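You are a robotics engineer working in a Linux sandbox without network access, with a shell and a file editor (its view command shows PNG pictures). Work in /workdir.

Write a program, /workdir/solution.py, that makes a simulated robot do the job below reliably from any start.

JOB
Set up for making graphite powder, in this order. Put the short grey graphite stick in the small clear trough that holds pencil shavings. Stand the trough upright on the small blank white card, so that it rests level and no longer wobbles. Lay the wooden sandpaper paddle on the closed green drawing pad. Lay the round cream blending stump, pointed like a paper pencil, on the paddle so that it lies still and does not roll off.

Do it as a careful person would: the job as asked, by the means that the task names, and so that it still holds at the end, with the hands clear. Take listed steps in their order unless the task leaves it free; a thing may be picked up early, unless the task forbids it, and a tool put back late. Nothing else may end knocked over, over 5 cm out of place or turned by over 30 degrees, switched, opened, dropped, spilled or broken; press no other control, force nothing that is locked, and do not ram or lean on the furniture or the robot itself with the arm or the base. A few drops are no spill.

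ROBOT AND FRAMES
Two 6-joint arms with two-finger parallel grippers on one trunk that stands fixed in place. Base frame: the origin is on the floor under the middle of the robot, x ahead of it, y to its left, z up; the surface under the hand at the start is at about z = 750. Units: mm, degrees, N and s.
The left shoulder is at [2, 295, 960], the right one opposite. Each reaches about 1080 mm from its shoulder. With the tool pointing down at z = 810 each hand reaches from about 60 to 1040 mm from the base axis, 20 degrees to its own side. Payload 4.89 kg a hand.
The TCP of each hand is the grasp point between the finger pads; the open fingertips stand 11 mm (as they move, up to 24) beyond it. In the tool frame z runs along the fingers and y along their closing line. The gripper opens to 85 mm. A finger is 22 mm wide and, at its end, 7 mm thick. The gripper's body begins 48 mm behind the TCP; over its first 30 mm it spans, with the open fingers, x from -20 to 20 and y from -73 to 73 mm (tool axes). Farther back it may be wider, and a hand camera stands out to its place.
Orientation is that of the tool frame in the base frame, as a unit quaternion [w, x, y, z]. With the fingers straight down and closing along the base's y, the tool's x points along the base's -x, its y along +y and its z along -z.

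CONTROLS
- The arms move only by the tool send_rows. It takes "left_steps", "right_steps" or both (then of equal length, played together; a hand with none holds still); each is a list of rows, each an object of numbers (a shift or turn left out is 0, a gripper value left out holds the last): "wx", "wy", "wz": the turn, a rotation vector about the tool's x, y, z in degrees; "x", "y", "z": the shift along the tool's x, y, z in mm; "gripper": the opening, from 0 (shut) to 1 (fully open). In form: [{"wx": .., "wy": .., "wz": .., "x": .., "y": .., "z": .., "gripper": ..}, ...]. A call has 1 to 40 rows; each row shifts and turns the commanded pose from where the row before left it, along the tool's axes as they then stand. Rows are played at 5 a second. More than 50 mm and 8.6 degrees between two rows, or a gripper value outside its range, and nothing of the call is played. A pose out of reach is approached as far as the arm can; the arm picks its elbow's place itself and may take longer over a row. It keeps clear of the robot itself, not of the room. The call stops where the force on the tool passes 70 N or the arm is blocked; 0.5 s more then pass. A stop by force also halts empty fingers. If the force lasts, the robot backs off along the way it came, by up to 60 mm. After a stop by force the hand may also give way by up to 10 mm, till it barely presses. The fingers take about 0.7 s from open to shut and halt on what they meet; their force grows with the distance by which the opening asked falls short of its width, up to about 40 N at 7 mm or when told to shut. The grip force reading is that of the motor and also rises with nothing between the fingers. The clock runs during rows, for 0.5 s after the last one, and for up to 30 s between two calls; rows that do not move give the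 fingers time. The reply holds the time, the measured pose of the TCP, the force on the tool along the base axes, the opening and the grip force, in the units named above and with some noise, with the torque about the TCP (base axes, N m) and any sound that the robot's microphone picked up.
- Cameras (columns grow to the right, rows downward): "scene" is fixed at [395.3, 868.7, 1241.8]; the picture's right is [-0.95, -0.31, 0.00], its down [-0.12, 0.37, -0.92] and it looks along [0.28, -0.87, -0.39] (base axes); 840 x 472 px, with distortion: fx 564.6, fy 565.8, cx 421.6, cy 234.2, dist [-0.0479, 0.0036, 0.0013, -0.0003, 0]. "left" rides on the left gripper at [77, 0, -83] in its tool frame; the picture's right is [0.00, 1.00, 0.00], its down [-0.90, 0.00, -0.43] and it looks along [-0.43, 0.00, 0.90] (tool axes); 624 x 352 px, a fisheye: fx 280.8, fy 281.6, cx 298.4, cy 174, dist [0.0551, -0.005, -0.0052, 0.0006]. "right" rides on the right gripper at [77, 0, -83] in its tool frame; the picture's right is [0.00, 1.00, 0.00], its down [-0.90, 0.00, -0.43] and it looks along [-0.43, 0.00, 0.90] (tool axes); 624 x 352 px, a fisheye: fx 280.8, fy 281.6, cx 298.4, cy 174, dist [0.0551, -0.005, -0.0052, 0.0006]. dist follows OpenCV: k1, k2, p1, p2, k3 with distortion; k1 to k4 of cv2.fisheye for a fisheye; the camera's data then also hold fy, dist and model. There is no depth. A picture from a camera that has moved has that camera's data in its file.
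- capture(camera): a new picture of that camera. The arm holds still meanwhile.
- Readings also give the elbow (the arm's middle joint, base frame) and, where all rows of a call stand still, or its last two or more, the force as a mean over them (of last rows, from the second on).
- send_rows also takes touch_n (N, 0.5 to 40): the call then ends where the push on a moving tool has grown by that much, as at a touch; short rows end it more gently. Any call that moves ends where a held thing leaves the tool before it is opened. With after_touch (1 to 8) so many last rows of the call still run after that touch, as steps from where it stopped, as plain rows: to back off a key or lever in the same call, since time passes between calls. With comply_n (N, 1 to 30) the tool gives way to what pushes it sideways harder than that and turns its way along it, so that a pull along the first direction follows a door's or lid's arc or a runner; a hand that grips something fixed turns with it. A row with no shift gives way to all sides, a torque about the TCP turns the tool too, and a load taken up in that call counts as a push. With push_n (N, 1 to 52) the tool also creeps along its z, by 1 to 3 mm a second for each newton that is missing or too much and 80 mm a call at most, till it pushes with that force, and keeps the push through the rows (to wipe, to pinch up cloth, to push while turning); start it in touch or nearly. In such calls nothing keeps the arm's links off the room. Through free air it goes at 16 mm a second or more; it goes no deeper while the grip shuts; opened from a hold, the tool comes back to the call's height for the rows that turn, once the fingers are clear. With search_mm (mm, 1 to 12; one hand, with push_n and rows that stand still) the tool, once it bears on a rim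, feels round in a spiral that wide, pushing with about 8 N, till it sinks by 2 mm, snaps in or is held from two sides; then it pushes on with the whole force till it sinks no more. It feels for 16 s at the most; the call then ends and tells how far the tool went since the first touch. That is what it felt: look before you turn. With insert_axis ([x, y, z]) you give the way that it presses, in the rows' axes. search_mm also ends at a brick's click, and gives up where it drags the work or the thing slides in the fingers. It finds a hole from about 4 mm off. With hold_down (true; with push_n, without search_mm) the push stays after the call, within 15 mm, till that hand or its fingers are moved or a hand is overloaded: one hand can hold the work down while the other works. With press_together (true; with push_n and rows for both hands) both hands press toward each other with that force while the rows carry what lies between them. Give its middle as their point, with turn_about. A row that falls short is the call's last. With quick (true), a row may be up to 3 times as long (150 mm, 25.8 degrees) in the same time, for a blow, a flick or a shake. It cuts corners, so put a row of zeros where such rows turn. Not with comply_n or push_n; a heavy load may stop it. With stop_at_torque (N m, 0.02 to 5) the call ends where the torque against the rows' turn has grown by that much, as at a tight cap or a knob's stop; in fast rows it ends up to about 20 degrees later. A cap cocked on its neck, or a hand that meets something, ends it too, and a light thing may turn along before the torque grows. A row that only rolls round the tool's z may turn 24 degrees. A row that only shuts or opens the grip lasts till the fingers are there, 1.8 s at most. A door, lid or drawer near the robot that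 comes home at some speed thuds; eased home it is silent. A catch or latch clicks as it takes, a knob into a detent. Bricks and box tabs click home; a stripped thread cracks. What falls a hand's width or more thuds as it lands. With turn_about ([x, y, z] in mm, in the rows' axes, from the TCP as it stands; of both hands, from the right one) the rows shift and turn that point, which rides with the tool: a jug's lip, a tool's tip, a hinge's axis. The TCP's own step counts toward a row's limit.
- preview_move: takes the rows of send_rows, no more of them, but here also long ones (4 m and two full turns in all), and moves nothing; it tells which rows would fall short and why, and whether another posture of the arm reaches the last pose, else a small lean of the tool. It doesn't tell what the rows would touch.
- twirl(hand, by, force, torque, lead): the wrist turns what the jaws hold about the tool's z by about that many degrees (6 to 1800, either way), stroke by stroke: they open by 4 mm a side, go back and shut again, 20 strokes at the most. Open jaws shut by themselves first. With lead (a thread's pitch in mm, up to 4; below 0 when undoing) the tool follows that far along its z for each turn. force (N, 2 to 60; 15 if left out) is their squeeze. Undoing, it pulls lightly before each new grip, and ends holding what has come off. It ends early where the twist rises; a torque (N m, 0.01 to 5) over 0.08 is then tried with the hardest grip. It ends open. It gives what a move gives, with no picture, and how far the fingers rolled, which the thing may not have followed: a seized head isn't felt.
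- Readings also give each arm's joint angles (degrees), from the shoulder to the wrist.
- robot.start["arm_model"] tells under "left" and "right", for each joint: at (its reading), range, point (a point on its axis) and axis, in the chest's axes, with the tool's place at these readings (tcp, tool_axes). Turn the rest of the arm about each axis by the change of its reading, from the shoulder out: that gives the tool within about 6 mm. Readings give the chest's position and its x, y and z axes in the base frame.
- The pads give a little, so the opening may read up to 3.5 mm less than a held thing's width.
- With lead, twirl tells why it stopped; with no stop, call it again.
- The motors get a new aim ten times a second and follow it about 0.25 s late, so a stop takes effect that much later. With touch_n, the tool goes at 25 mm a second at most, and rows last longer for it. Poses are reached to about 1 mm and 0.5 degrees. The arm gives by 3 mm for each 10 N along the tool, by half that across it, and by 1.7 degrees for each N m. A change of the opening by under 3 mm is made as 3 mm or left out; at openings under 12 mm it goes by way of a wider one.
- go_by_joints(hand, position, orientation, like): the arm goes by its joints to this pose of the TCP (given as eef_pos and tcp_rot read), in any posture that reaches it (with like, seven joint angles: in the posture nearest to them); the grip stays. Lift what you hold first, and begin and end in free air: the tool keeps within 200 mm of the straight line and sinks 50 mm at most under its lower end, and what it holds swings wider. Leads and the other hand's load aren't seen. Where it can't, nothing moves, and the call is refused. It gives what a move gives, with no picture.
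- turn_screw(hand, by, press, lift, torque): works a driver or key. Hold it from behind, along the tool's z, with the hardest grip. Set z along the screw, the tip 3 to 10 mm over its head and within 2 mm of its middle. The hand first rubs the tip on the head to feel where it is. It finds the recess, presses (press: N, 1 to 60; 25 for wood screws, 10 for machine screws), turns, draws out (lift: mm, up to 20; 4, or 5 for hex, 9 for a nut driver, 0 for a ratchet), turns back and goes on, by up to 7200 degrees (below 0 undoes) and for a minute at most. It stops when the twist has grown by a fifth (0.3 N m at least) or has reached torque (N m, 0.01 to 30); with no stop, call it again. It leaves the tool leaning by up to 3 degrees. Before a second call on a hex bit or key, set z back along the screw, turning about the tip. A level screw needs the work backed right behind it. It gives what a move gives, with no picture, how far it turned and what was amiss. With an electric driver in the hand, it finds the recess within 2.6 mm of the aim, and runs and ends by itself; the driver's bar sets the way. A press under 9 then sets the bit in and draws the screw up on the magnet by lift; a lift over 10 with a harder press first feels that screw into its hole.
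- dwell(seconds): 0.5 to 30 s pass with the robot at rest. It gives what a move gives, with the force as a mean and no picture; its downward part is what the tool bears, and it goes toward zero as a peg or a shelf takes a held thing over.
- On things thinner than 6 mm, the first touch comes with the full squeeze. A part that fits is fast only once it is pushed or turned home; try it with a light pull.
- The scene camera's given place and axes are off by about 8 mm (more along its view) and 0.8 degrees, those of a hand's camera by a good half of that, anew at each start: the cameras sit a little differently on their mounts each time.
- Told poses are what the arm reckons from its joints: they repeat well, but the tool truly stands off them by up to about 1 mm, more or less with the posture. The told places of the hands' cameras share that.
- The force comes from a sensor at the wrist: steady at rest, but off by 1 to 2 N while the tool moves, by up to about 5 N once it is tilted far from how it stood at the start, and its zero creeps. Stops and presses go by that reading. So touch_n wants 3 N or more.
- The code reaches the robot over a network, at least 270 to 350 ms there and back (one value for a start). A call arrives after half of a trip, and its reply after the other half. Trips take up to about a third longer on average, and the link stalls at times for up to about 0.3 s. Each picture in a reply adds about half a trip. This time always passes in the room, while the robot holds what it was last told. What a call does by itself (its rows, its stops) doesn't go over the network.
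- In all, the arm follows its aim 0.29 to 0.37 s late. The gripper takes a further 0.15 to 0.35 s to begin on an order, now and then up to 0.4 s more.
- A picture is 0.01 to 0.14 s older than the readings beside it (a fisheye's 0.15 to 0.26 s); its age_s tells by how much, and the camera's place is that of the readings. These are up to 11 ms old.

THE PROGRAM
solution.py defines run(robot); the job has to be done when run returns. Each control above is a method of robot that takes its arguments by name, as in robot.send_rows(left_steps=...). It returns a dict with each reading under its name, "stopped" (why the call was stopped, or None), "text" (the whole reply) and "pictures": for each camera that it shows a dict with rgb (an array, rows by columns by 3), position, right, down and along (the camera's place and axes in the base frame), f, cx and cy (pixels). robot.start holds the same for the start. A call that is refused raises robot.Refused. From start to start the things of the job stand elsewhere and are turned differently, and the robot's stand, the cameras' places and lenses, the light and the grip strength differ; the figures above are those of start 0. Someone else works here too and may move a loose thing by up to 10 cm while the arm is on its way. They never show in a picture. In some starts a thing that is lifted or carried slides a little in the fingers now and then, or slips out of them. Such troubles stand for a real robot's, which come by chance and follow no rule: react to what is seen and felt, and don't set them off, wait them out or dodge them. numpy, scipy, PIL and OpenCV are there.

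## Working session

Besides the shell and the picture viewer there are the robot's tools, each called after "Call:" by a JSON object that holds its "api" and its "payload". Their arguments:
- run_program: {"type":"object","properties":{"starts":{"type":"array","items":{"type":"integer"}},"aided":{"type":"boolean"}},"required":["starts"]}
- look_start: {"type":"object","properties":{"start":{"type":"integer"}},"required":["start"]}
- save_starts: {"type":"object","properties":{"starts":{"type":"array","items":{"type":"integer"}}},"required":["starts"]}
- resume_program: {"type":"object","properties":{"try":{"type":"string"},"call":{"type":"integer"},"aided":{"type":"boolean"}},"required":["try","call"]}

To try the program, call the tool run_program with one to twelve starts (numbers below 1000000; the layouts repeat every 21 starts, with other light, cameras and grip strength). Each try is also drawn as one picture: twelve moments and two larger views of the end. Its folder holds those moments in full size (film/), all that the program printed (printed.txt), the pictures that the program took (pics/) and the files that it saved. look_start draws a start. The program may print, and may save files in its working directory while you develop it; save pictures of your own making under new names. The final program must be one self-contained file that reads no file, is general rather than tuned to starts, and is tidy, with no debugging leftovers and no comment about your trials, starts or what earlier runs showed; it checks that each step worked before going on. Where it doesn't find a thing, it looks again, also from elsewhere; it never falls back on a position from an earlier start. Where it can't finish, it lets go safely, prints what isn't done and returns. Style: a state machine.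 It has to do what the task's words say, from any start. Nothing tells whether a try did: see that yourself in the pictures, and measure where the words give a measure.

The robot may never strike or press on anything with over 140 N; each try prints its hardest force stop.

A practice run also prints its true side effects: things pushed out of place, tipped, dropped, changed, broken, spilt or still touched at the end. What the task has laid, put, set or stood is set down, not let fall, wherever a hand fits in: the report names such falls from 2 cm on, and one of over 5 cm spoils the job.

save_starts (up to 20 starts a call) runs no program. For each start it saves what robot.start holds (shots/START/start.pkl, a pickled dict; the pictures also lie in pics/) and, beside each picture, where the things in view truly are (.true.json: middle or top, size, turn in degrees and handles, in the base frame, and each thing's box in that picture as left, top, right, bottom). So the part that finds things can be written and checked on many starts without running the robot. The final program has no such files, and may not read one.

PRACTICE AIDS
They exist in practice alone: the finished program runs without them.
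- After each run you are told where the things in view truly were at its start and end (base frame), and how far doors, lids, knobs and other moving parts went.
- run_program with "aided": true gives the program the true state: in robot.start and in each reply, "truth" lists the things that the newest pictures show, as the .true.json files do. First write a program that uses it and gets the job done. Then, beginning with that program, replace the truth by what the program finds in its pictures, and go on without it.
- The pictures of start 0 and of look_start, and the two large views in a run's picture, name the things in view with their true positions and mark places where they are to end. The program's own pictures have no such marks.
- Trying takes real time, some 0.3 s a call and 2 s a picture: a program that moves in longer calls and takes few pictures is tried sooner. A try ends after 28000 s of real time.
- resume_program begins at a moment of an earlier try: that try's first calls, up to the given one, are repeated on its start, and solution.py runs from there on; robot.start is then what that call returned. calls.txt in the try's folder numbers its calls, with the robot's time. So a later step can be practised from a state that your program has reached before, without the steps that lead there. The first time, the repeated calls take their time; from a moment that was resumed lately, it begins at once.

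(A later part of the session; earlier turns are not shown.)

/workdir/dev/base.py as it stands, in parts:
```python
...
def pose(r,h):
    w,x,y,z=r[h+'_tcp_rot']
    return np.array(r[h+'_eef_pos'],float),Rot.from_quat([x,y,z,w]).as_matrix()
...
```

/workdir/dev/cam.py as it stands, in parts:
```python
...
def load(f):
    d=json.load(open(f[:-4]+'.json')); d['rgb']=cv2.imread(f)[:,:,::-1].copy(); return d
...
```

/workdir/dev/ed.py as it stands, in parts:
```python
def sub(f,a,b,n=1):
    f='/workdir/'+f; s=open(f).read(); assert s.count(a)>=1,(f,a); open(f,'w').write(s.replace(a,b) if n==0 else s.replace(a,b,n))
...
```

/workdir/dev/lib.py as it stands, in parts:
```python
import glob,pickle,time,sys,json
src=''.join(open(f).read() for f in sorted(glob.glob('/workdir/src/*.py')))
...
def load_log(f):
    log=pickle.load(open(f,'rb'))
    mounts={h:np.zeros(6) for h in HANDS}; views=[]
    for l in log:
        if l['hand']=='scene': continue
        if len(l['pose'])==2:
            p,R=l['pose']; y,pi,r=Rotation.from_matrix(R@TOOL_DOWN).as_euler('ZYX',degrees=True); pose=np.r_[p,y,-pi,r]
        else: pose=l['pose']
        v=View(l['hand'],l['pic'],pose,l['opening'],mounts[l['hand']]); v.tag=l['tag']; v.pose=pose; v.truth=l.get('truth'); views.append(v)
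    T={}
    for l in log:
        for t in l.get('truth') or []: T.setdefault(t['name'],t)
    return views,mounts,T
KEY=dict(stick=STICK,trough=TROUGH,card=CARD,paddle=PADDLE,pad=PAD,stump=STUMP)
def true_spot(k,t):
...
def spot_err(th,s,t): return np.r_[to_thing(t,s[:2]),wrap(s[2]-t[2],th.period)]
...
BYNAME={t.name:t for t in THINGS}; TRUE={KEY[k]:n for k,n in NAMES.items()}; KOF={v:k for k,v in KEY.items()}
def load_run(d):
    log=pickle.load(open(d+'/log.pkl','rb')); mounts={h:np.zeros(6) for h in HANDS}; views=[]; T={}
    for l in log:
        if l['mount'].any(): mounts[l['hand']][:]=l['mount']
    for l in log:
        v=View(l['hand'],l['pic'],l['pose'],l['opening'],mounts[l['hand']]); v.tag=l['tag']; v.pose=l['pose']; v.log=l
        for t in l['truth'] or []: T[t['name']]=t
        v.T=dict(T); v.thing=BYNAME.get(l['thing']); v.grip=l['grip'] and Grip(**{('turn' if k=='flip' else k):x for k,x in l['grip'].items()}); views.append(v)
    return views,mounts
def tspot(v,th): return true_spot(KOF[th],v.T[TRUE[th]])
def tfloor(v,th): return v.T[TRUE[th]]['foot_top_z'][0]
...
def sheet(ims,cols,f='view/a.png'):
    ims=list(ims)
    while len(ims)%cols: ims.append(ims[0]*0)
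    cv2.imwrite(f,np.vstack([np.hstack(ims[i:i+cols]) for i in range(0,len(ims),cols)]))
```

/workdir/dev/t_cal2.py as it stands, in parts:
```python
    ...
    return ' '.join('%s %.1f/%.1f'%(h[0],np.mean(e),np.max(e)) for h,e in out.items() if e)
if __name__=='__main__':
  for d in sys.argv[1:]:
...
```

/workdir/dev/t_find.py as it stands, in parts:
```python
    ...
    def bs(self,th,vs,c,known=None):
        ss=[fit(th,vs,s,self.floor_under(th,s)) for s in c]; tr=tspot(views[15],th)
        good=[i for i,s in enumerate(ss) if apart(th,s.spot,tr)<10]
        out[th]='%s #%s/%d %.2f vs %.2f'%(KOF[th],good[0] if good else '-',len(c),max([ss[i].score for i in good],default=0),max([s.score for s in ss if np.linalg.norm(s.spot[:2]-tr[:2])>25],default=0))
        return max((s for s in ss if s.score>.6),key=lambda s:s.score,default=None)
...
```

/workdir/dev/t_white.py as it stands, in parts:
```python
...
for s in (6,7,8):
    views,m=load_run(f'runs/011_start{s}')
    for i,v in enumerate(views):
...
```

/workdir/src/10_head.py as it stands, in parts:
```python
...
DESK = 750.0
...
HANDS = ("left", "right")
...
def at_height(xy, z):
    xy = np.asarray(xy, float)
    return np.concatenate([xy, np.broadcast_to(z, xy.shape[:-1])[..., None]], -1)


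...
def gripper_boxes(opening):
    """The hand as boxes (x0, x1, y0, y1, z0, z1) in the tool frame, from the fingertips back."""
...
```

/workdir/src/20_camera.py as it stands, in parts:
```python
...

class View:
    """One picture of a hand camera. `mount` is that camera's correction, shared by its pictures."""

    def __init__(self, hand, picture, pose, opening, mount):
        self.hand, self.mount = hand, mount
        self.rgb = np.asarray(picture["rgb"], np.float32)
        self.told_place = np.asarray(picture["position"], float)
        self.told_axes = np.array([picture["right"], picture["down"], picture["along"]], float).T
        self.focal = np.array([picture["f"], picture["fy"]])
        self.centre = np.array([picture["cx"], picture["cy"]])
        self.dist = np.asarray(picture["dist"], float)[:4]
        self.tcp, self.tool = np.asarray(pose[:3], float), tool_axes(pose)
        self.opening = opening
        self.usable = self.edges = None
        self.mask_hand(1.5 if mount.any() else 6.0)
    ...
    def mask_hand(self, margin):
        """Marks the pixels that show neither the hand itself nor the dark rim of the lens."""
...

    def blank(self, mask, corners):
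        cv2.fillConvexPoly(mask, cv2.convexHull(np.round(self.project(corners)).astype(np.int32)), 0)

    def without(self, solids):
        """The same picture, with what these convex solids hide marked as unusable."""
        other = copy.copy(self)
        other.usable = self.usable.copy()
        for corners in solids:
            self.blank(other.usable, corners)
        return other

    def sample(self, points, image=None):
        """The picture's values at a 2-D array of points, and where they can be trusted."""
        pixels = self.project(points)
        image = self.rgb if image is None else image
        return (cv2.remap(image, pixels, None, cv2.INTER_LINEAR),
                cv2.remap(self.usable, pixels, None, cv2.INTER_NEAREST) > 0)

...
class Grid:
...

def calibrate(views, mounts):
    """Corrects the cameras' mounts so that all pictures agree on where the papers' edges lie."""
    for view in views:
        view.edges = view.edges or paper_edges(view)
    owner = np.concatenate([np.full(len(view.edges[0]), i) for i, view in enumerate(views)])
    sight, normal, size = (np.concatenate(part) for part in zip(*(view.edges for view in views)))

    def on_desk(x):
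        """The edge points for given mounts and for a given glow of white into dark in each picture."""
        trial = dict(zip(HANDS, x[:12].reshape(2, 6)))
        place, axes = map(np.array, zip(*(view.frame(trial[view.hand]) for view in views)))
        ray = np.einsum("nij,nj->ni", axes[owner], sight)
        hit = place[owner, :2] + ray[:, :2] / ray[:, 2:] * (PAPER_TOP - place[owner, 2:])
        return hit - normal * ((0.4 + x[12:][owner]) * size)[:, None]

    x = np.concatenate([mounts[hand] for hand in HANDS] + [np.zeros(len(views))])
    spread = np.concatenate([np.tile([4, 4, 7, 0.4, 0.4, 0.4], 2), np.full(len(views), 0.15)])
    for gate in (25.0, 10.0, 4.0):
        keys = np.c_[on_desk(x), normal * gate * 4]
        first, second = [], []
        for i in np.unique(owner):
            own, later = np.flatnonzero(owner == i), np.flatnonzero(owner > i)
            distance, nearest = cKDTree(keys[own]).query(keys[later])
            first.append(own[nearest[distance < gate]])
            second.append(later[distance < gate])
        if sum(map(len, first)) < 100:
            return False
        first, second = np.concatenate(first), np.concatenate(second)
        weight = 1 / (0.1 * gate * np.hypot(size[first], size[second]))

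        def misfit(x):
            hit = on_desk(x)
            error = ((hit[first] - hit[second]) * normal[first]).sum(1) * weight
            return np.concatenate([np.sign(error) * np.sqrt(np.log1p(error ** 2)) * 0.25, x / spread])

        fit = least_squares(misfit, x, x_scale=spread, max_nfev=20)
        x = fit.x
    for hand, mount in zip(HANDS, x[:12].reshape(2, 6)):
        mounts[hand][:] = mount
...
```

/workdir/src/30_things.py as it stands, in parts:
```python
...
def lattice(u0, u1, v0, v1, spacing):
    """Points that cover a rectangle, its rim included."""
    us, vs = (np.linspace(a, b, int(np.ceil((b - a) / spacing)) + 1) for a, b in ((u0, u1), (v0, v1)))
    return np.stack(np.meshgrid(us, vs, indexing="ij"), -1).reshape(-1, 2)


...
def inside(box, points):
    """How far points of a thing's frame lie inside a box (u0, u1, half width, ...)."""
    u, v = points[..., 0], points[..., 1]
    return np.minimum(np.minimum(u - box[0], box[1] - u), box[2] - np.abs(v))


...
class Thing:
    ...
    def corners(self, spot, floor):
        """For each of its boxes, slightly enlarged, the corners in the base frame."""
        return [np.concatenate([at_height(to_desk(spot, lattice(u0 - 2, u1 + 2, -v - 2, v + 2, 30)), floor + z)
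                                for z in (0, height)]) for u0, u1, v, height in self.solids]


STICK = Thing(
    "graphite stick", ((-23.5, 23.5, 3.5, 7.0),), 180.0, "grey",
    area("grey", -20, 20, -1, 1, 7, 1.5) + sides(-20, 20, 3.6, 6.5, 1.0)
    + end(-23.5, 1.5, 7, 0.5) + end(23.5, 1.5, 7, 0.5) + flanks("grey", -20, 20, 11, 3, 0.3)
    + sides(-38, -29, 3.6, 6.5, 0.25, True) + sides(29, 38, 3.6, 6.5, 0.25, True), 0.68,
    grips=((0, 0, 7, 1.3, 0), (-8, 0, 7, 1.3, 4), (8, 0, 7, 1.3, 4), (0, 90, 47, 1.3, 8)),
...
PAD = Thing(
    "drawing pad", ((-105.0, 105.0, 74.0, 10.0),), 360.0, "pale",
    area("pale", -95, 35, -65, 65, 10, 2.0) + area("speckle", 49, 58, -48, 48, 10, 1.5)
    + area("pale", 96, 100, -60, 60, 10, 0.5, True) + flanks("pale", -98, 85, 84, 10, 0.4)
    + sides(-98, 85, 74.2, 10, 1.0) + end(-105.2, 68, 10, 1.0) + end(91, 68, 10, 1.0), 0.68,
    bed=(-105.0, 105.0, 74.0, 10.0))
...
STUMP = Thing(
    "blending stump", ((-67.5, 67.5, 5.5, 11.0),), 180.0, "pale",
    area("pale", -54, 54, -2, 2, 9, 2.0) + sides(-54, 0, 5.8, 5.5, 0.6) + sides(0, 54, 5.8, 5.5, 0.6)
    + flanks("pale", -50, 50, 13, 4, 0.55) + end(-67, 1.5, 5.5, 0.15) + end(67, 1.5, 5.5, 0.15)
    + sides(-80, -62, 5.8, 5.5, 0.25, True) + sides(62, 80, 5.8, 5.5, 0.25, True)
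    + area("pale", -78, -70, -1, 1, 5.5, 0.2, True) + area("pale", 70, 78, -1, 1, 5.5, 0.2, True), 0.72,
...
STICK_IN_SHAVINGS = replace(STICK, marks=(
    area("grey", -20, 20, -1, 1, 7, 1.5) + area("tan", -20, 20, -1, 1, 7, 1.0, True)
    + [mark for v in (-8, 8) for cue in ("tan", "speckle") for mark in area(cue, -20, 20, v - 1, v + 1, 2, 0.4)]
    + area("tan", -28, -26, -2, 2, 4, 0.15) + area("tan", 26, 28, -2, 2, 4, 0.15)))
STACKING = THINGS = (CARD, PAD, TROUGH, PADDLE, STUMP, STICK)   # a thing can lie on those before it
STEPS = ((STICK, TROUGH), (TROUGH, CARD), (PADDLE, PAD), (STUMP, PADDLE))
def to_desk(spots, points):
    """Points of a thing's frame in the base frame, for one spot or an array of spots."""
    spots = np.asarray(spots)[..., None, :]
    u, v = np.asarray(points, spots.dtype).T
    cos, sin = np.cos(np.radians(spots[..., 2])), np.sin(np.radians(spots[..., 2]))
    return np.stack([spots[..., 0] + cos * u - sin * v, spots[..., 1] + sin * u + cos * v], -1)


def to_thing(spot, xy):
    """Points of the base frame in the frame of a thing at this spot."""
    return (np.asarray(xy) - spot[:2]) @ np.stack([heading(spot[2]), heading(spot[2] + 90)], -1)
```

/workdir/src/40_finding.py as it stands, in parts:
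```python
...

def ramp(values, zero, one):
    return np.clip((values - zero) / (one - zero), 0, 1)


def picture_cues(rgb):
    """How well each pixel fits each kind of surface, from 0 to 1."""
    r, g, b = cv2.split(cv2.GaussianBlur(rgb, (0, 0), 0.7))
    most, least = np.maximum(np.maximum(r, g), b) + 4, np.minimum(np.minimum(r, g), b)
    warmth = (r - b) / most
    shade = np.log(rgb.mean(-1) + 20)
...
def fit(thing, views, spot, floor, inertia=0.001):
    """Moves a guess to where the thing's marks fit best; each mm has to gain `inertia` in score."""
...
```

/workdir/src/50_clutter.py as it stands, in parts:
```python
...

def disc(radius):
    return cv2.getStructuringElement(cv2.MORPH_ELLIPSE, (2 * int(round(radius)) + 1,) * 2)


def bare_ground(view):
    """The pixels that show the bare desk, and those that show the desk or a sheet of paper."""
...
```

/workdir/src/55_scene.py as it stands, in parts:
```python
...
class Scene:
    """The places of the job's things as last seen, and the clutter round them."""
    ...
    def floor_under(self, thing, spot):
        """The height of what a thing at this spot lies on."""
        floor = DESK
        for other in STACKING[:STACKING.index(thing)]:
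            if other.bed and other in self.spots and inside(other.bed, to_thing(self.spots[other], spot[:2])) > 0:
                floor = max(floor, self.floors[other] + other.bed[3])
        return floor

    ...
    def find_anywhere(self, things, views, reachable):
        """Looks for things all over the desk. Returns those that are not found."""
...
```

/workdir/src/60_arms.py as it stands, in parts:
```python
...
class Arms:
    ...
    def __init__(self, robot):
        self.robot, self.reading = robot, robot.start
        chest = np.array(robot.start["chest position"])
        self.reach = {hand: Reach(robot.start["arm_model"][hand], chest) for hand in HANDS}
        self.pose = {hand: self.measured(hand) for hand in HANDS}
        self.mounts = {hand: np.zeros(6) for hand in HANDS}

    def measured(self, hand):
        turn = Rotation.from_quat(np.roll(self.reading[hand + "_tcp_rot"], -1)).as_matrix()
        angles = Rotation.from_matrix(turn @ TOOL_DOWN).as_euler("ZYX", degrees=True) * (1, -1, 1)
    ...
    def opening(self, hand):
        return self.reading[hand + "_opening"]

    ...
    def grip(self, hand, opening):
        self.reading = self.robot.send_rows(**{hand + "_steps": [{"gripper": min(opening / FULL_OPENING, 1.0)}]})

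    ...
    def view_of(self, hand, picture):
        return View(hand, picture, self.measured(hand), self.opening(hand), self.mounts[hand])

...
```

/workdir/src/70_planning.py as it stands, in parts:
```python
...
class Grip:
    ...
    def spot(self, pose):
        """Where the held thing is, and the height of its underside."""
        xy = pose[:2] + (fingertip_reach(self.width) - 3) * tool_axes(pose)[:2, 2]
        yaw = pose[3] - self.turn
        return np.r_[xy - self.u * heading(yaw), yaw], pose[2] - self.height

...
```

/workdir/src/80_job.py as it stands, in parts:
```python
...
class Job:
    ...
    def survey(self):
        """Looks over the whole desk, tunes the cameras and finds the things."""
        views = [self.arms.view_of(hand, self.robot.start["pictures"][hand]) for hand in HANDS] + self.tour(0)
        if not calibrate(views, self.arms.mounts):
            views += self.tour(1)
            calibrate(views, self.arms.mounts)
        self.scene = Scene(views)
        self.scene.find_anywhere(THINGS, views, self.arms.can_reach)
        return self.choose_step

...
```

View /workdir/view/a.png

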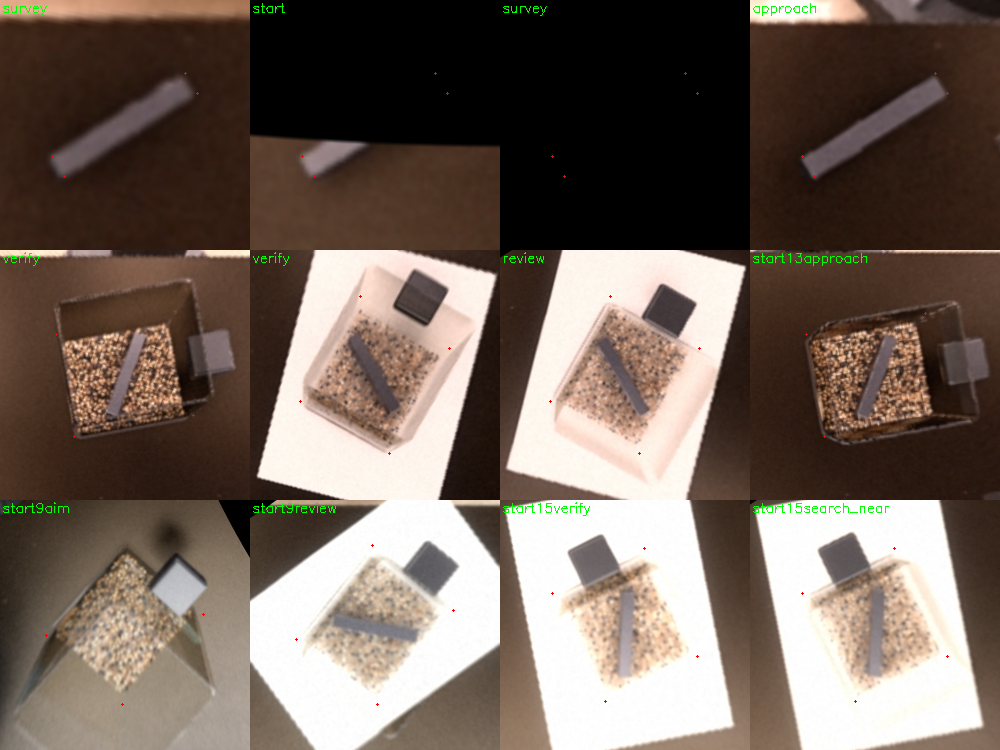

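```bash
cd /workdir && cat > dev/t_wb.py <<'E'
import sys; sys.path.insert(0,'dev')
from lib import *
def hand_col(v):
    pts=[v.tcp+at_height(lattice(x1,x1+.01,y0+2,y1-2,3),z)@v.tool.T for x0,x1,y0,y1,z0,z1 in gripper_boxes(v.opening)[:12] for z in np.linspace(z0+2,z1-2,6)]
    rows, cols = v.rgb.shape[:2]; r,c=np.mgrid[:rows,:cols]
    m=(v.usable==0)&(np.hypot(c-v.centre[0],r-v.centre[1])<v.focal[0]); m=cv2.erode(m.astype(np.uint8),disc(8))>0
    px=v.rgb[m]; px=px[(px.mean(1)>20)&(px.mean(1)<120)]
    return np.median(px/px.mean(1,keepdims=True),0),np.median(px.mean(1))
def white_col(vs):
    px=np.concatenate([v.rgb[(v.usable>0)&(v.rgb.min(-1)>150)&(v.rgb.max(-1)<250)&(np.ptp(v.rgb,axis=-1)<.13*v.rgb.max(-1))] for v in vs]); return np.median(px/px.mean(1,keepdims=True),0)
for d in sorted(glob.glob('runs/01[23]_*'))+['runs/009_start7','runs/009_start8','runs/009_start2','runs/009_start10']:
    views,m=load_run(d); v=views[16] if views[16].tag=='approach' else views[20]; s=tspot(v,STICK)
    c=v.sample(at_height(to_desk(s,lattice(-18,18,-1,1,2)),757)[None])[0][0].mean(0)
    own=[w for w in views[:16] if w.hand==v.hand]; hs=np.array([hand_col(w)[0] for w in own]); h=np.median(hs,0)
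    wa=lambda c:'%5.2f %5.2f'%((c[0]-c[2])/c.max(),(c[0]-c[1])/c.max())
    print(d[-7:],v.hand[0],'stick',c.round().astype(int),wa(c),'| hand',wa(h),'sd',hs.std(0).max().round(3),'| this',wa(hand_col(v)[0]),'| white',wa(white_col(own)),'| stick/hand',wa(c/h),'| stick/this',wa(c/hand_col(v)[0]))
E
python dev/t_wb.py
```

```text
_start1 r stick [109 114 126] -0.14 -0.04 | hand -0.08 -0.02 sd 0.016 | this -0.10 -0.03 | white -0.01 -0.01 | stick/hand -0.07 -0.02 | stick/this -0.05 -0.01
start11 r stick [ 96  97 105] -0.09 -0.02 | hand -0.01  0.00 sd 0.013 | this  0.01  0.02 | white -0.04 -0.02 | stick/hand -0.08 -0.02 | stick/this -0.10 -0.03
_start3 r stick [62 64 72] -0.14 -0.03 | hand -0.01  0.01 sd 0.02 | this -0.04 -0.01 | white  0.02  0.01 | stick/hand -0.13 -0.04 | stick/this -0.10 -0.02
_start4 r stick [121 115 121] -0.00  0.05 | hand  0.10  0.09 sd 0.017 | this  0.04  0.06 | white  0.06  0.05 | stick/hand -0.10 -0.04 | stick/this -0.04 -0.01
_start5 r stick [96 94 99] -0.02  0.03 | hand  0.05  0.06 sd 0.009 | this  0.04  0.06 | white -0.01 -0.00 | stick/hand -0.07 -0.03 | stick/this -0.06 -0.03
_start9 r stick [115 114 122] -0.06  0.01 | hand  0.03  0.04 sd 0.014 | this  0.05  0.05 | white  0.04  0.03 | stick/hand -0.09 -0.03 | stick/this -0.10 -0.04
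start12 r stick [123 123 132] -0.07 -0.00 | hand -0.02  0.01 sd 0.01 | this  0.01  0.03 | white -0.01  0.00 | stick/hand -0.04 -0.01 | stick/this -0.07 -0.03
start13 r stick [103  88  94]  0.09  0.14 | hand  0.20  0.19 sd 0.018 | this  0.19  0.18 | white  0.09  0.08 | stick/hand -0.13 -0.05 | stick/this -0.11 -0.04
start14 r stick [83 80 87] -0.05  0.03 | hand  0.11  0.09 sd 0.008 | this  0.11  0.09 | white -0.01  0.00 | stick/hand -0.15 -0.05 | stick/this -0.16 -0.05
start15 r stick [168 159 164]  0.03  0.06 | hand  0.13  0.11 sd 0.014 | this  0.20  0.14 | white  0.11  0.07 | stick/hand -0.10 -0.05 | stick/this -0.17 -0.08
start16 r stick [125 120 131] -0.04  0.04 | hand  0.06  0.08 sd 0.011 | this  0.11  0.12 | white -0.00  0.01 | stick/hand -0.10 -0.05 | stick/this -0.15 -0.08
start17 r stick [ 99 102 118] -0.16 -0.02 | hand -0.10 -0.00 sd 0.016 | this -0.19 -0.04 | white -0.03  0.00 | stick/hand -0.07 -0.02 | stick/this  0.03  0.02
start18 r stick [ 91  92 100] -0.09 -0.01 | hand -0.04  0.00 sd 0.01 | this -0.00  0.02 | white -0.01  0.00 | stick/hand -0.05 -0.01 | stick/this -0.08 -0.03
start19 r stick [103 105 113] -0.09 -0.02 | hand  0.01  0.00 sd 0.009 | this  0.03  0.00 | white -0.01 -0.01 | stick/hand -0.10 -0.02 | stick/this -0.12 -0.02
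start20 r stick [67 67 73] -0.08 -0.00 | hand  0.01  0.02 sd 0.013 | this  0.00  0.01 | white  0.02  0.01 | stick/hand -0.09 -0.02 | stick/this -0.09 -0.02
_start7 r stick [73 75 85] -0.14 -0.02 | hand -0.07 -0.01 sd 0.01 | this -0.05  0.01 | white -0.02 -0.01 | stick/hand -0.07 -0.02 | stick/this -0.09 -0.03
_start8 r stick [ 81  87 100] -0.19 -0.06 | hand -0.08 -0.04 sd 0.03 | this -0.14 -0.06 | white -0.04 -0.03 | stick/hand -0.12 -0.03 | stick/this -0.07 -0.01
_start2 r stick [101  95  99]  0.01  0.06 | hand  0.14  0.10 sd 0.012 | this  0.16  0.11 | white  0.03  0.02 | stick/hand -0.13 -0.04 | stick/this -0.14 -0.05
start10 r stick [137 135 146] -0.06  0.01 | hand  0.18  0.10 sd 0.025 | this  0.19  0.11 | white  0.09  0.04 | stick/hand -0.23 -0.08 | stick/this -0.24 -0.08
```

```bash
cd /workdir && cat > dev/t_close.py <<'E'
"""quality of the true things in close views; usage: t_close.py RUNS"""
import sys,collections; sys.path.insert(0,'dev')
from lib import *
from multiprocessing import Pool
def one(d):
    views,m=load_run(d,recal=True); out=[]; tg=dict(STEPS); rev=0
    for i,v in list(enumerate(views))[16:]:
        if v.tag=='approach': ths=[v.thing]
        elif v.tag=='aim': ths=[tg[v.thing]]
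        elif v.tag=='verify': ths=[v.thing,tg[v.thing]]
        elif v.tag=='review' and rev<5: ths=[t for t in THINGS if np.linalg.norm(tspot(v,t)[:2]-v.pose[:2])<70]; rev+=1
        else: continue
        for th in ths:
            s,fl=tspot(v,th),tfloor(v,th)
            if v.tag=='approach' and np.linalg.norm(s[:2]-v.pose[:2])>45: continue
            hid=[b for o in STACKING[STACKING.index(th)+1:] if TRUE[o] in v.T and th.bed and (o is not v.thing or v.tag!='aim') and inside(th.bed,to_thing(s,tspot(v,o)[:2]))>0 for b in o.corners(tspot(v,o),tfloor(v,o))]
            if v.tag=='aim': hid+=v.thing.corners(*v.grip.spot(v.pose))
            look=STICK_IN_SHAVINGS if th is STICK and fl>DESK+2.5 else th
            f=fit(look,[v.without(hid)],s+(1,1,.5),fl,0.003); out.append((KOF[th]+('*' if look is not th else ''),v.tag,f.quality,d.split('/')[-1]+':%d'%i,np.abs(spot_err(th,f.spot,s))))
    return out
if __name__=='__main__':
    rows=collections.defaultdict(list)
    for o in Pool(2).map(one,sys.argv[1:],1):
        for r in o: rows[r[:2]].append(r[2:])
    for k,v in sorted(rows.items()):
        q=np.array([x[0] for x in v]); e=np.array([x[2] for x in v]); w=sorted(v,key=lambda x:x[0])
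        print('%-7s %-8s n%3d q min %.2f %.2f p20 %.2f med %.2f | err max %s | %s %s'%(*k,len(v),w[0][0],w[1][0],np.percentile(q,20),np.median(q),e.max(0).round(1),w[0][1],w[1][1]))
E
python - <<'E'
import sys; sys.path.insert(0,'dev')
from ed import *
sub('src/20_camera.py','''    """One picture of a hand camera. `mount` is that camera's correction, shared by its pictures."""

    def __init__(self, hand, picture, pose, opening, mount):
        self.hand, self.mount = hand, mount
        self.rgb = np.asarray(picture["rgb"], np.float32)
''','''    """One picture of a hand camera. `mount` corrects that camera's place and is shared by its pictures."""

    def __init__(self, hand, picture, pose, opening, mount, tint=1.0):
        self.hand, self.mount = hand, mount
        rgb = np.asarray(picture["rgb"], np.float32)
        self.rgb = rgb / np.float32(1 + (tint - 1) * ramp(rgb.mean(-1, keepdims=True), 260, 140))
''')
sub('src/20_camera.py','''    def blank(self, mask, corners):''','''    def hand_tint(self):
        """The colour that the camera gives to the hand's grey parts."""
        rgb = self.rgb[cv2.erode(1 - self.usable, disc(8)) > 0]
        level = rgb.mean(1, keepdims=True)
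        grey = (level[:, 0] > 20) & (level[:, 0] < 120)
        return np.median(rgb[grey] / level[grey], 0).clip(0.8, 1.2) if grey.sum() > 500 else 1.0

    def blank(self, mask, corners):''')
sub('src/60_arms.py','''        self.mounts = {hand: np.zeros(6) for hand in HANDS}
''','''        self.mounts = {hand: np.zeros(6) for hand in HANDS}
        self.tints = dict.fromkeys(HANDS, 1.0)
        self.tints = {hand: self.view_of(hand, robot.start["pictures"][hand]).hand_tint() for hand in HANDS}
''')
sub('src/60_arms.py','self.opening(hand), self.mounts[hand])','self.opening(hand), self.mounts[hand], self.tints[hand])')
sub('src/40_finding.py','''def ramp(values, zero, one):
    return np.clip((values - zero) / (one - zero), 0, 1)


''','')
sub('src/50_clutter.py','''def disc(radius):
    return cv2.getStructuringElement(cv2.MORPH_ELLIPSE, (2 * int(round(radius)) + 1,) * 2)


''','')
sub('src/20_camera.py','''class View:''','''def ramp(values, zero, one):
    return np.clip((values - zero) / (one - zero), 0, 1)


def disc(radius):
    return cv2.getStructuringElement(cv2.MORPH_ELLIPSE, (2 * int(round(radius)) + 1,) * 2)


class View:''')
sub('src/20_camera.py','''def calibrate(views, mounts):
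    """Corrects the cameras' mounts so that all pictures agree on where the papers' edges lie."""
''','''def calibrate(views, mounts, flat=None):
    """Corrects the cameras' mounts so that all pictures agree on where the papers' edges lie.

    `flat` tells the places where white things are known to be as flat as paper.
    """
''')
sub('src/20_camera.py','''    spread = np.concatenate([np.tile''','''    if flat is not None:
        keep = flat(on_desk(x))
        owner, sight, normal, size = owner[keep], sight[keep], normal[keep], size[keep]
    spread = np.concatenate([np.tile''')
sub('src/20_camera.py','''        first, second = [], []
''','''        first, second = [np.zeros(0, int)], [np.zeros(0, int)]
''')
sub('src/20_camera.py','''        if sum(map(len, first)) < 100:
            return False
        first, second = np.concatenate(first), np.concatenate(second)
''','''        first, second = np.concatenate(first), np.concatenate(second)
        if len(first) < 100:
            return False
''')
sub('src/80_job.py','''        self.scene = Scene(views)
        self.scene.find_anywhere(THINGS''','''        rough = Scene(views)
        if not rough.find_anywhere([PAD], views, self.arms.can_reach):
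            calibrate(views, self.arms.mounts, lambda xy: inside(PAD.bed, to_thing(rough.spots[PAD], xy)) < -20)
        self.scene = Scene(views)
        self.scene.find_anywhere(THINGS''')
sub('dev/lib.py','def load_run(d):','def load_run(d,recal=False):')
sub('dev/lib.py','''    for l in log:
        v=View(l['hand'],l['pic'],l['pose'],l['opening'],mounts[l['hand']]); v.tag''','''    tints={l['hand']:View(l['hand'],l['pic'],l['pose'],l['opening'],np.zeros(6)).hand_tint() if not os.environ.get('RAW') else 1.0 for l in log[:2]}
    for l in log[:45]:
        v=View(l['hand'],l['pic'],l['pose'],l['opening'],mounts[l['hand']],tints[l['hand']]); v.tag''')
sub('dev/lib.py','''    return views,mounts
def tspot''','''    if recal:
        f=d+'/mounts.pkl'
        if not os.path.exists(f):
            pad=tspot(views[15],PAD); calibrate(views[:16],mounts,lambda xy: inside(PAD.bed,to_thing(pad,xy))<-20); pickle.dump(mounts,open(f,'wb'))
        for h,x in pickle.load(open(f,'rb')).items(): mounts[h][:]=x
        for v in views: v.mask_hand(1.5)
    return views,mounts
def tspot''')
sub('dev/lib.py','import glob,','import os,glob,')
sub('dev/t_find.py','load_run(d)','load_run(d,True)')
sub('dev/t_find.py','ss=[fit(th,vs,s,self.floor_under(th,s)) for s in c]','ss=[self.fit(th,vs,s) for s in c]')
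E
echo 'runs/012_start1 runs/012_start3 runs/012_start4 runs/012_start5 runs/012_start9 runs/012_start11' runs/013* runs/009_start{2,7,8,10} runs/008_start{0,6} > dev/runs.txt
export OMP_NUM_THREADS=1; time RAW=1 python dev/t_close.py $(cat dev/runs.txt); python dev/t_close.py $(cat dev/runs.txt)
```

```text
card    aim      n 21 q min 0.79 0.83 p20 0.89 med 0.91 | err max [1.4 1.4 0.5] | 012_start11:20 009_start8:20
card    review   n 22 q min 0.85 0.85 p20 0.87 med 0.89 | err max [1.  0.8 0.6] | 009_start8:28 012_start1:33
card    verify   n 21 q min 0.84 0.85 p20 0.87 med 0.89 | err max [1.1 0.8 0.6] | 012_start1:21 013_start17:21
pad     aim      n 21 q min 0.66 0.68 p20 0.73 med 0.81 | err max [3.3 1.3 1. ] | 009_start7:23 013_start13:23
pad     review   n 24 q min 0.65 0.72 p20 0.74 med 0.82 | err max [1.4 1.  0.7] | 013_start16:32 013_start16:33
pad     verify   n 20 q min 0.72 0.73 p20 0.80 med 0.82 | err max [1.4 1.1 0.7] | 013_start15:25 012_start4:28
paddle  aim      n 21 q min 0.76 0.80 p20 0.86 med 0.87 | err max [1.1 1.9 1.3] | 013_start16:29 013_start19:26
paddle  approach n 26 q min 0.83 0.84 p20 0.88 med 0.89 | err max [1.8 1.  0.5] | 013_start16:22 013_start19:22
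paddle  review   n 24 q min 0.72 0.74 p20 0.79 med 0.82 | err max [2.  2.8 2.3] | 012_start3:34 013_start16:32
paddle  verify   n 41 q min 0.66 0.77 p20 0.83 med 0.85 | err max [1.8 1.2 0.9] | 013_start15:25 013_start15:28
stick   approach n 22 q min 0.77 0.78 p20 0.85 med 0.87 | err max [1.4 1.1 0.7] | 008_start0:16 013_start13:16
stick*  review   n 22 q min 0.76 0.78 p20 0.86 med 0.93 | err max [1.3 1.6 3.5] | 009_start8:28 013_start13:28
stick*  verify   n 21 q min 0.63 0.88 p20 0.95 med 0.97 | err max [2.  1.4 0.5] | 013_start13:18 009_start2:18
stump   approach n 22 q min 0.85 0.85 p20 0.86 med 0.88 | err max [6.6 1.  0.5] | 013_start15:26 013_start14:25
stump   review   n 24 q min 0.73 0.73 p20 0.77 med 0.81 | err max [7.3 1.8 0.7] | 012_start3:34 012_start1:34
stump   verify   n 21 q min 0.73 0.77 p20 0.79 med 0.83 | err max [5.4 1.5 0.9] | 013_start15:28 009_start8:27
trough  aim      n 21 q min 0.60 0.63 p20 0.67 med 0.70 | err max [1.7 2.4 3.1] | 012_start9:17 013_start13:17
trough  approach n 21 q min 0.61 0.64 p20 0.71 med 0.73 | err max [2.  1.8 0.6] | 013_start13:19 012_start4:19
trough  review   n 22 q min 0.57 0.58 p20 0.67 med 0.71 | err max [1.8 1.8 2.1] | 012_start9:28 009_start8:28
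trough  verify   n 42 q min 0.52 0.62 p20 0.66 med 0.71 | err max [1.8 1.9 1.9] | 013_start15:21 012_start9:21
card    aim      n 21 q min 0.79 0.83 p20 0.89 med 0.91 | err max [1.4 1.4 0.5] | 012_start11:20 009_start8:20
card    review   n 22 q min 0.85 0.85 p20 0.87 med 0.89 | err max [1.  0.8 0.6] | 009_start8:28 012_start1:33
card    verify   n 21 q min 0.85 0.85 p20 0.87 med 0.88 | err max [1.1 0.8 0.6] | 012_start1:21 013_start15:21
pad     aim      n 21 q min 0.65 0.67 p20 0.71 med 0.78 | err max [3.3 1.3 1. ] | 009_start7:23 013_start13:23
pad     review   n 24 q min 0.64 0.71 p20 0.75 med 0.81 | err max [1.4 1.  0.7] | 013_start16:32 013_start16:33
pad     verify   n 20 q min 0.71 0.73 p20 0.79 med 0.82 | err max [1.4 1.1 0.7] | 013_start15:25 012_start4:28
paddle  aim      n 21 q min 0.76 0.80 p20 0.86 med 0.87 | err max [1.1 1.9 1.3] | 013_start16:29 013_start19:26
paddle  approach n 26 q min 0.83 0.85 p20 0.87 med 0.89 | err max [1.8 1.  0.5] | 013_start16:22 013_start16:25
paddle  review   n 24 q min 0.72 0.74 p20 0.79 med 0.83 | err max [1.7 2.6 2. ] | 012_start3:34 013_start16:32
paddle  verify   n 41 q min 0.65 0.77 p20 0.83 med 0.85 | err max [1.8 1.2 0.7] | 013_start15:25 013_start15:28
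stick   approach n 22 q min 0.76 0.82 p20 0.85 med 0.87 | err max [1.4 1.1 0.7] | 008_start0:16 009_start10:16
stick*  review   n 22 q min 0.75 0.78 p20 0.84 med 0.92 | err max [1.7 1.6 2.6] | 009_start10:29 009_start8:28
stick*  verify   n 21 q min 0.93 0.96 p20 0.97 med 0.98 | err max [1.4 1.4 0.5] | 008_start0:18 008_start6:18
stump   approach n 22 q min 0.85 0.85 p20 0.87 med 0.88 | err max [5.9 1.1 0.5] | 013_start15:26 012_start1:30
stump   review   n 24 q min 0.73 0.73 p20 0.75 med 0.80 | err max [6.9 1.8 0.7] | 012_start3:34 012_start1:34
stump   verify   n 21 q min 0.72 0.76 p20 0.79 med 0.82 | err max [6.8 1.5 0.9] | 013_start15:28 009_start8:27
trough  aim      n 21 q min 0.62 0.66 p20 0.69 med 0.71 | err max [1.7 2.4 3.1] | 012_start9:17 012_start4:17
trough  approach n 21 q min 0.64 0.65 p20 0.72 med 0.73 | err max [2.1 1.8 1.1] | 012_start4:19 013_start18:19
trough  review   n 22 q min 0.57 0.58 p20 0.67 med 0.72 | err max [1.8 2.5 2.1] | 012_start9:28 009_start8:28
trough  verify   n 42 q min 0.52 0.61 p20 0.68 med 0.72 | err max [1.8 1.9 1.9] | 013_start15:21 012_start9:21
real	0m42.851s
user	1m18.311s
sys	0m3.662s
```

```bash
cd /workdir && python - <<'E'
import sys; sys.path.insert(0,'dev')
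from lib import *
ims=[]
def strip(v,s,fl,label):
    u,w=np.meshgrid(np.arange(-85,85,.4),np.arange(-22,22,.4)); p=at_height(to_desk(s,np.c_[u.ravel(),w.ravel()]),fl+5.5).reshape(*u.shape,3)
    im,ok=v.sample(p); im=im[...,::-1].clip(0,255).astype(np.uint8).copy(); im[~ok]//=2
    cv2.putText(im,label,(2,12),0,.45,(0,0,255)); return im
for s in (6,7,8):
    log=pickle.load(open(f'runs/011_start{s}/log.pkl','rb'))
    views,m=load_run(f'runs/011_start{s}')
    print(len(log),[(i,v.tag,v.thing and v.thing.name[-5:]) for i,v in enumerate(views) if i>15])
    for i,v in enumerate(views):
        if v.thing is STUMP and v.tag in('verify','look'):
            ims.append(strip(v,tspot(v,STUMP),tfloor(v,STUMP),f'{s} {i} {v.tag}'))
sheet(ims[:30],3)
E
```

```text
90 [(16, 'approach', 'stump'), (17, 'verify', 'stump'), (18, 'look', 'stump'), (19, 'look', 'stump'), (20, 'approach', 'stick'), (21, 'verify', 'stick'), (22, 'look', 'stick'), (23, 'look', 'stick'), (24, 'tour', 'stick'), (25, 'tour', 'stick'), (26, 'tour', 'stick'), (27, 'tour', 'stick'), (28, 'tour', 'stick'), (29, 'tour', 'stick'), (30, 'tour', 'stick'), (31, 'tour', 'stick'), (32, 'tour', 'stick'), (33, 'tour', 'stick'), (34, 'tour', 'stick'), (35, 'tour', 'stick'), (36, 'tour', 'stick'), (37, 'tour', 'stick'), (38, 'approach', 'stump'), (39, 'verify', 'stump'), (40, 'look', 'stump'), (41, 'look', 'stump'), (42, 'approach', 'stick'), (43, 'verify', 'stick'), (44, 'look', 'stick')]
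90 [(16, 'approach', 'stump'), (17, 'verify', 'stump'), (18, 'look', 'stump'), (19, 'look', 'stump'), (20, 'approach', 'stick'), (21, 'verify', 'stick'), (22, 'look', 'stick'), (23, 'look', 'stick'), (24, 'tour', 'stick'), (25, 'tour', 'stick'), (26, 'tour', 'stick'), (27, 'tour', 'stick'), (28, 'tour', 'stick'), (29, 'tour', 'stick'), (30, 'tour', 'stick'), (31, 'tour', 'stick'), (32, 'tour', 'stick'), (33, 'tour', 'stick'), (34, 'tour', 'stick'), (35, 'tour', 'stick'), (36, 'tour', 'stick'), (37, 'tour', 'stick'), (38, 'approach', 'stump'), (39, 'verify', 'stump'), (40, 'look', 'stump'), (41, 'look', 'stump'), (42, 'approach', 'stick'), (43, 'verify', 'stick'), (44, 'look', 'stick')]
90 [(16, 'approach', 'stump'), (17, 'verify', 'stump'), (18, 'look', 'stump'), (19, 'look', 'stump'), (20, 'approach', 'stick'), (21, 'verify', 'stick'), (22, 'look', 'stick'), (23, 'look', 'stick'), (24, 'tour', 'stick'), (25, 'tour', 'stick'), (26, 'tour', 'stick'), (27, 'tour', 'stick'), (28, 'tour', 'stick'), (29, 'tour', 'stick'), (30, 'tour', 'stick'), (31, 'tour', 'stick'), (32, 'tour', 'stick'), (33, 'tour', 'stick'), (34, 'tour', 'stick'), (35, 'tour', 'stick'), (36, 'tour', 'stick'), (37, 'tour', 'stick'), (38, 'approach', 'stump'), (39, 'verify', 'stump'), (40, 'look', 'stump'), (41, 'look', 'stump'), (42, 'approach', 'stick'), (43, 'verify', 'stick'), (44, 'look', 'stick')]
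```

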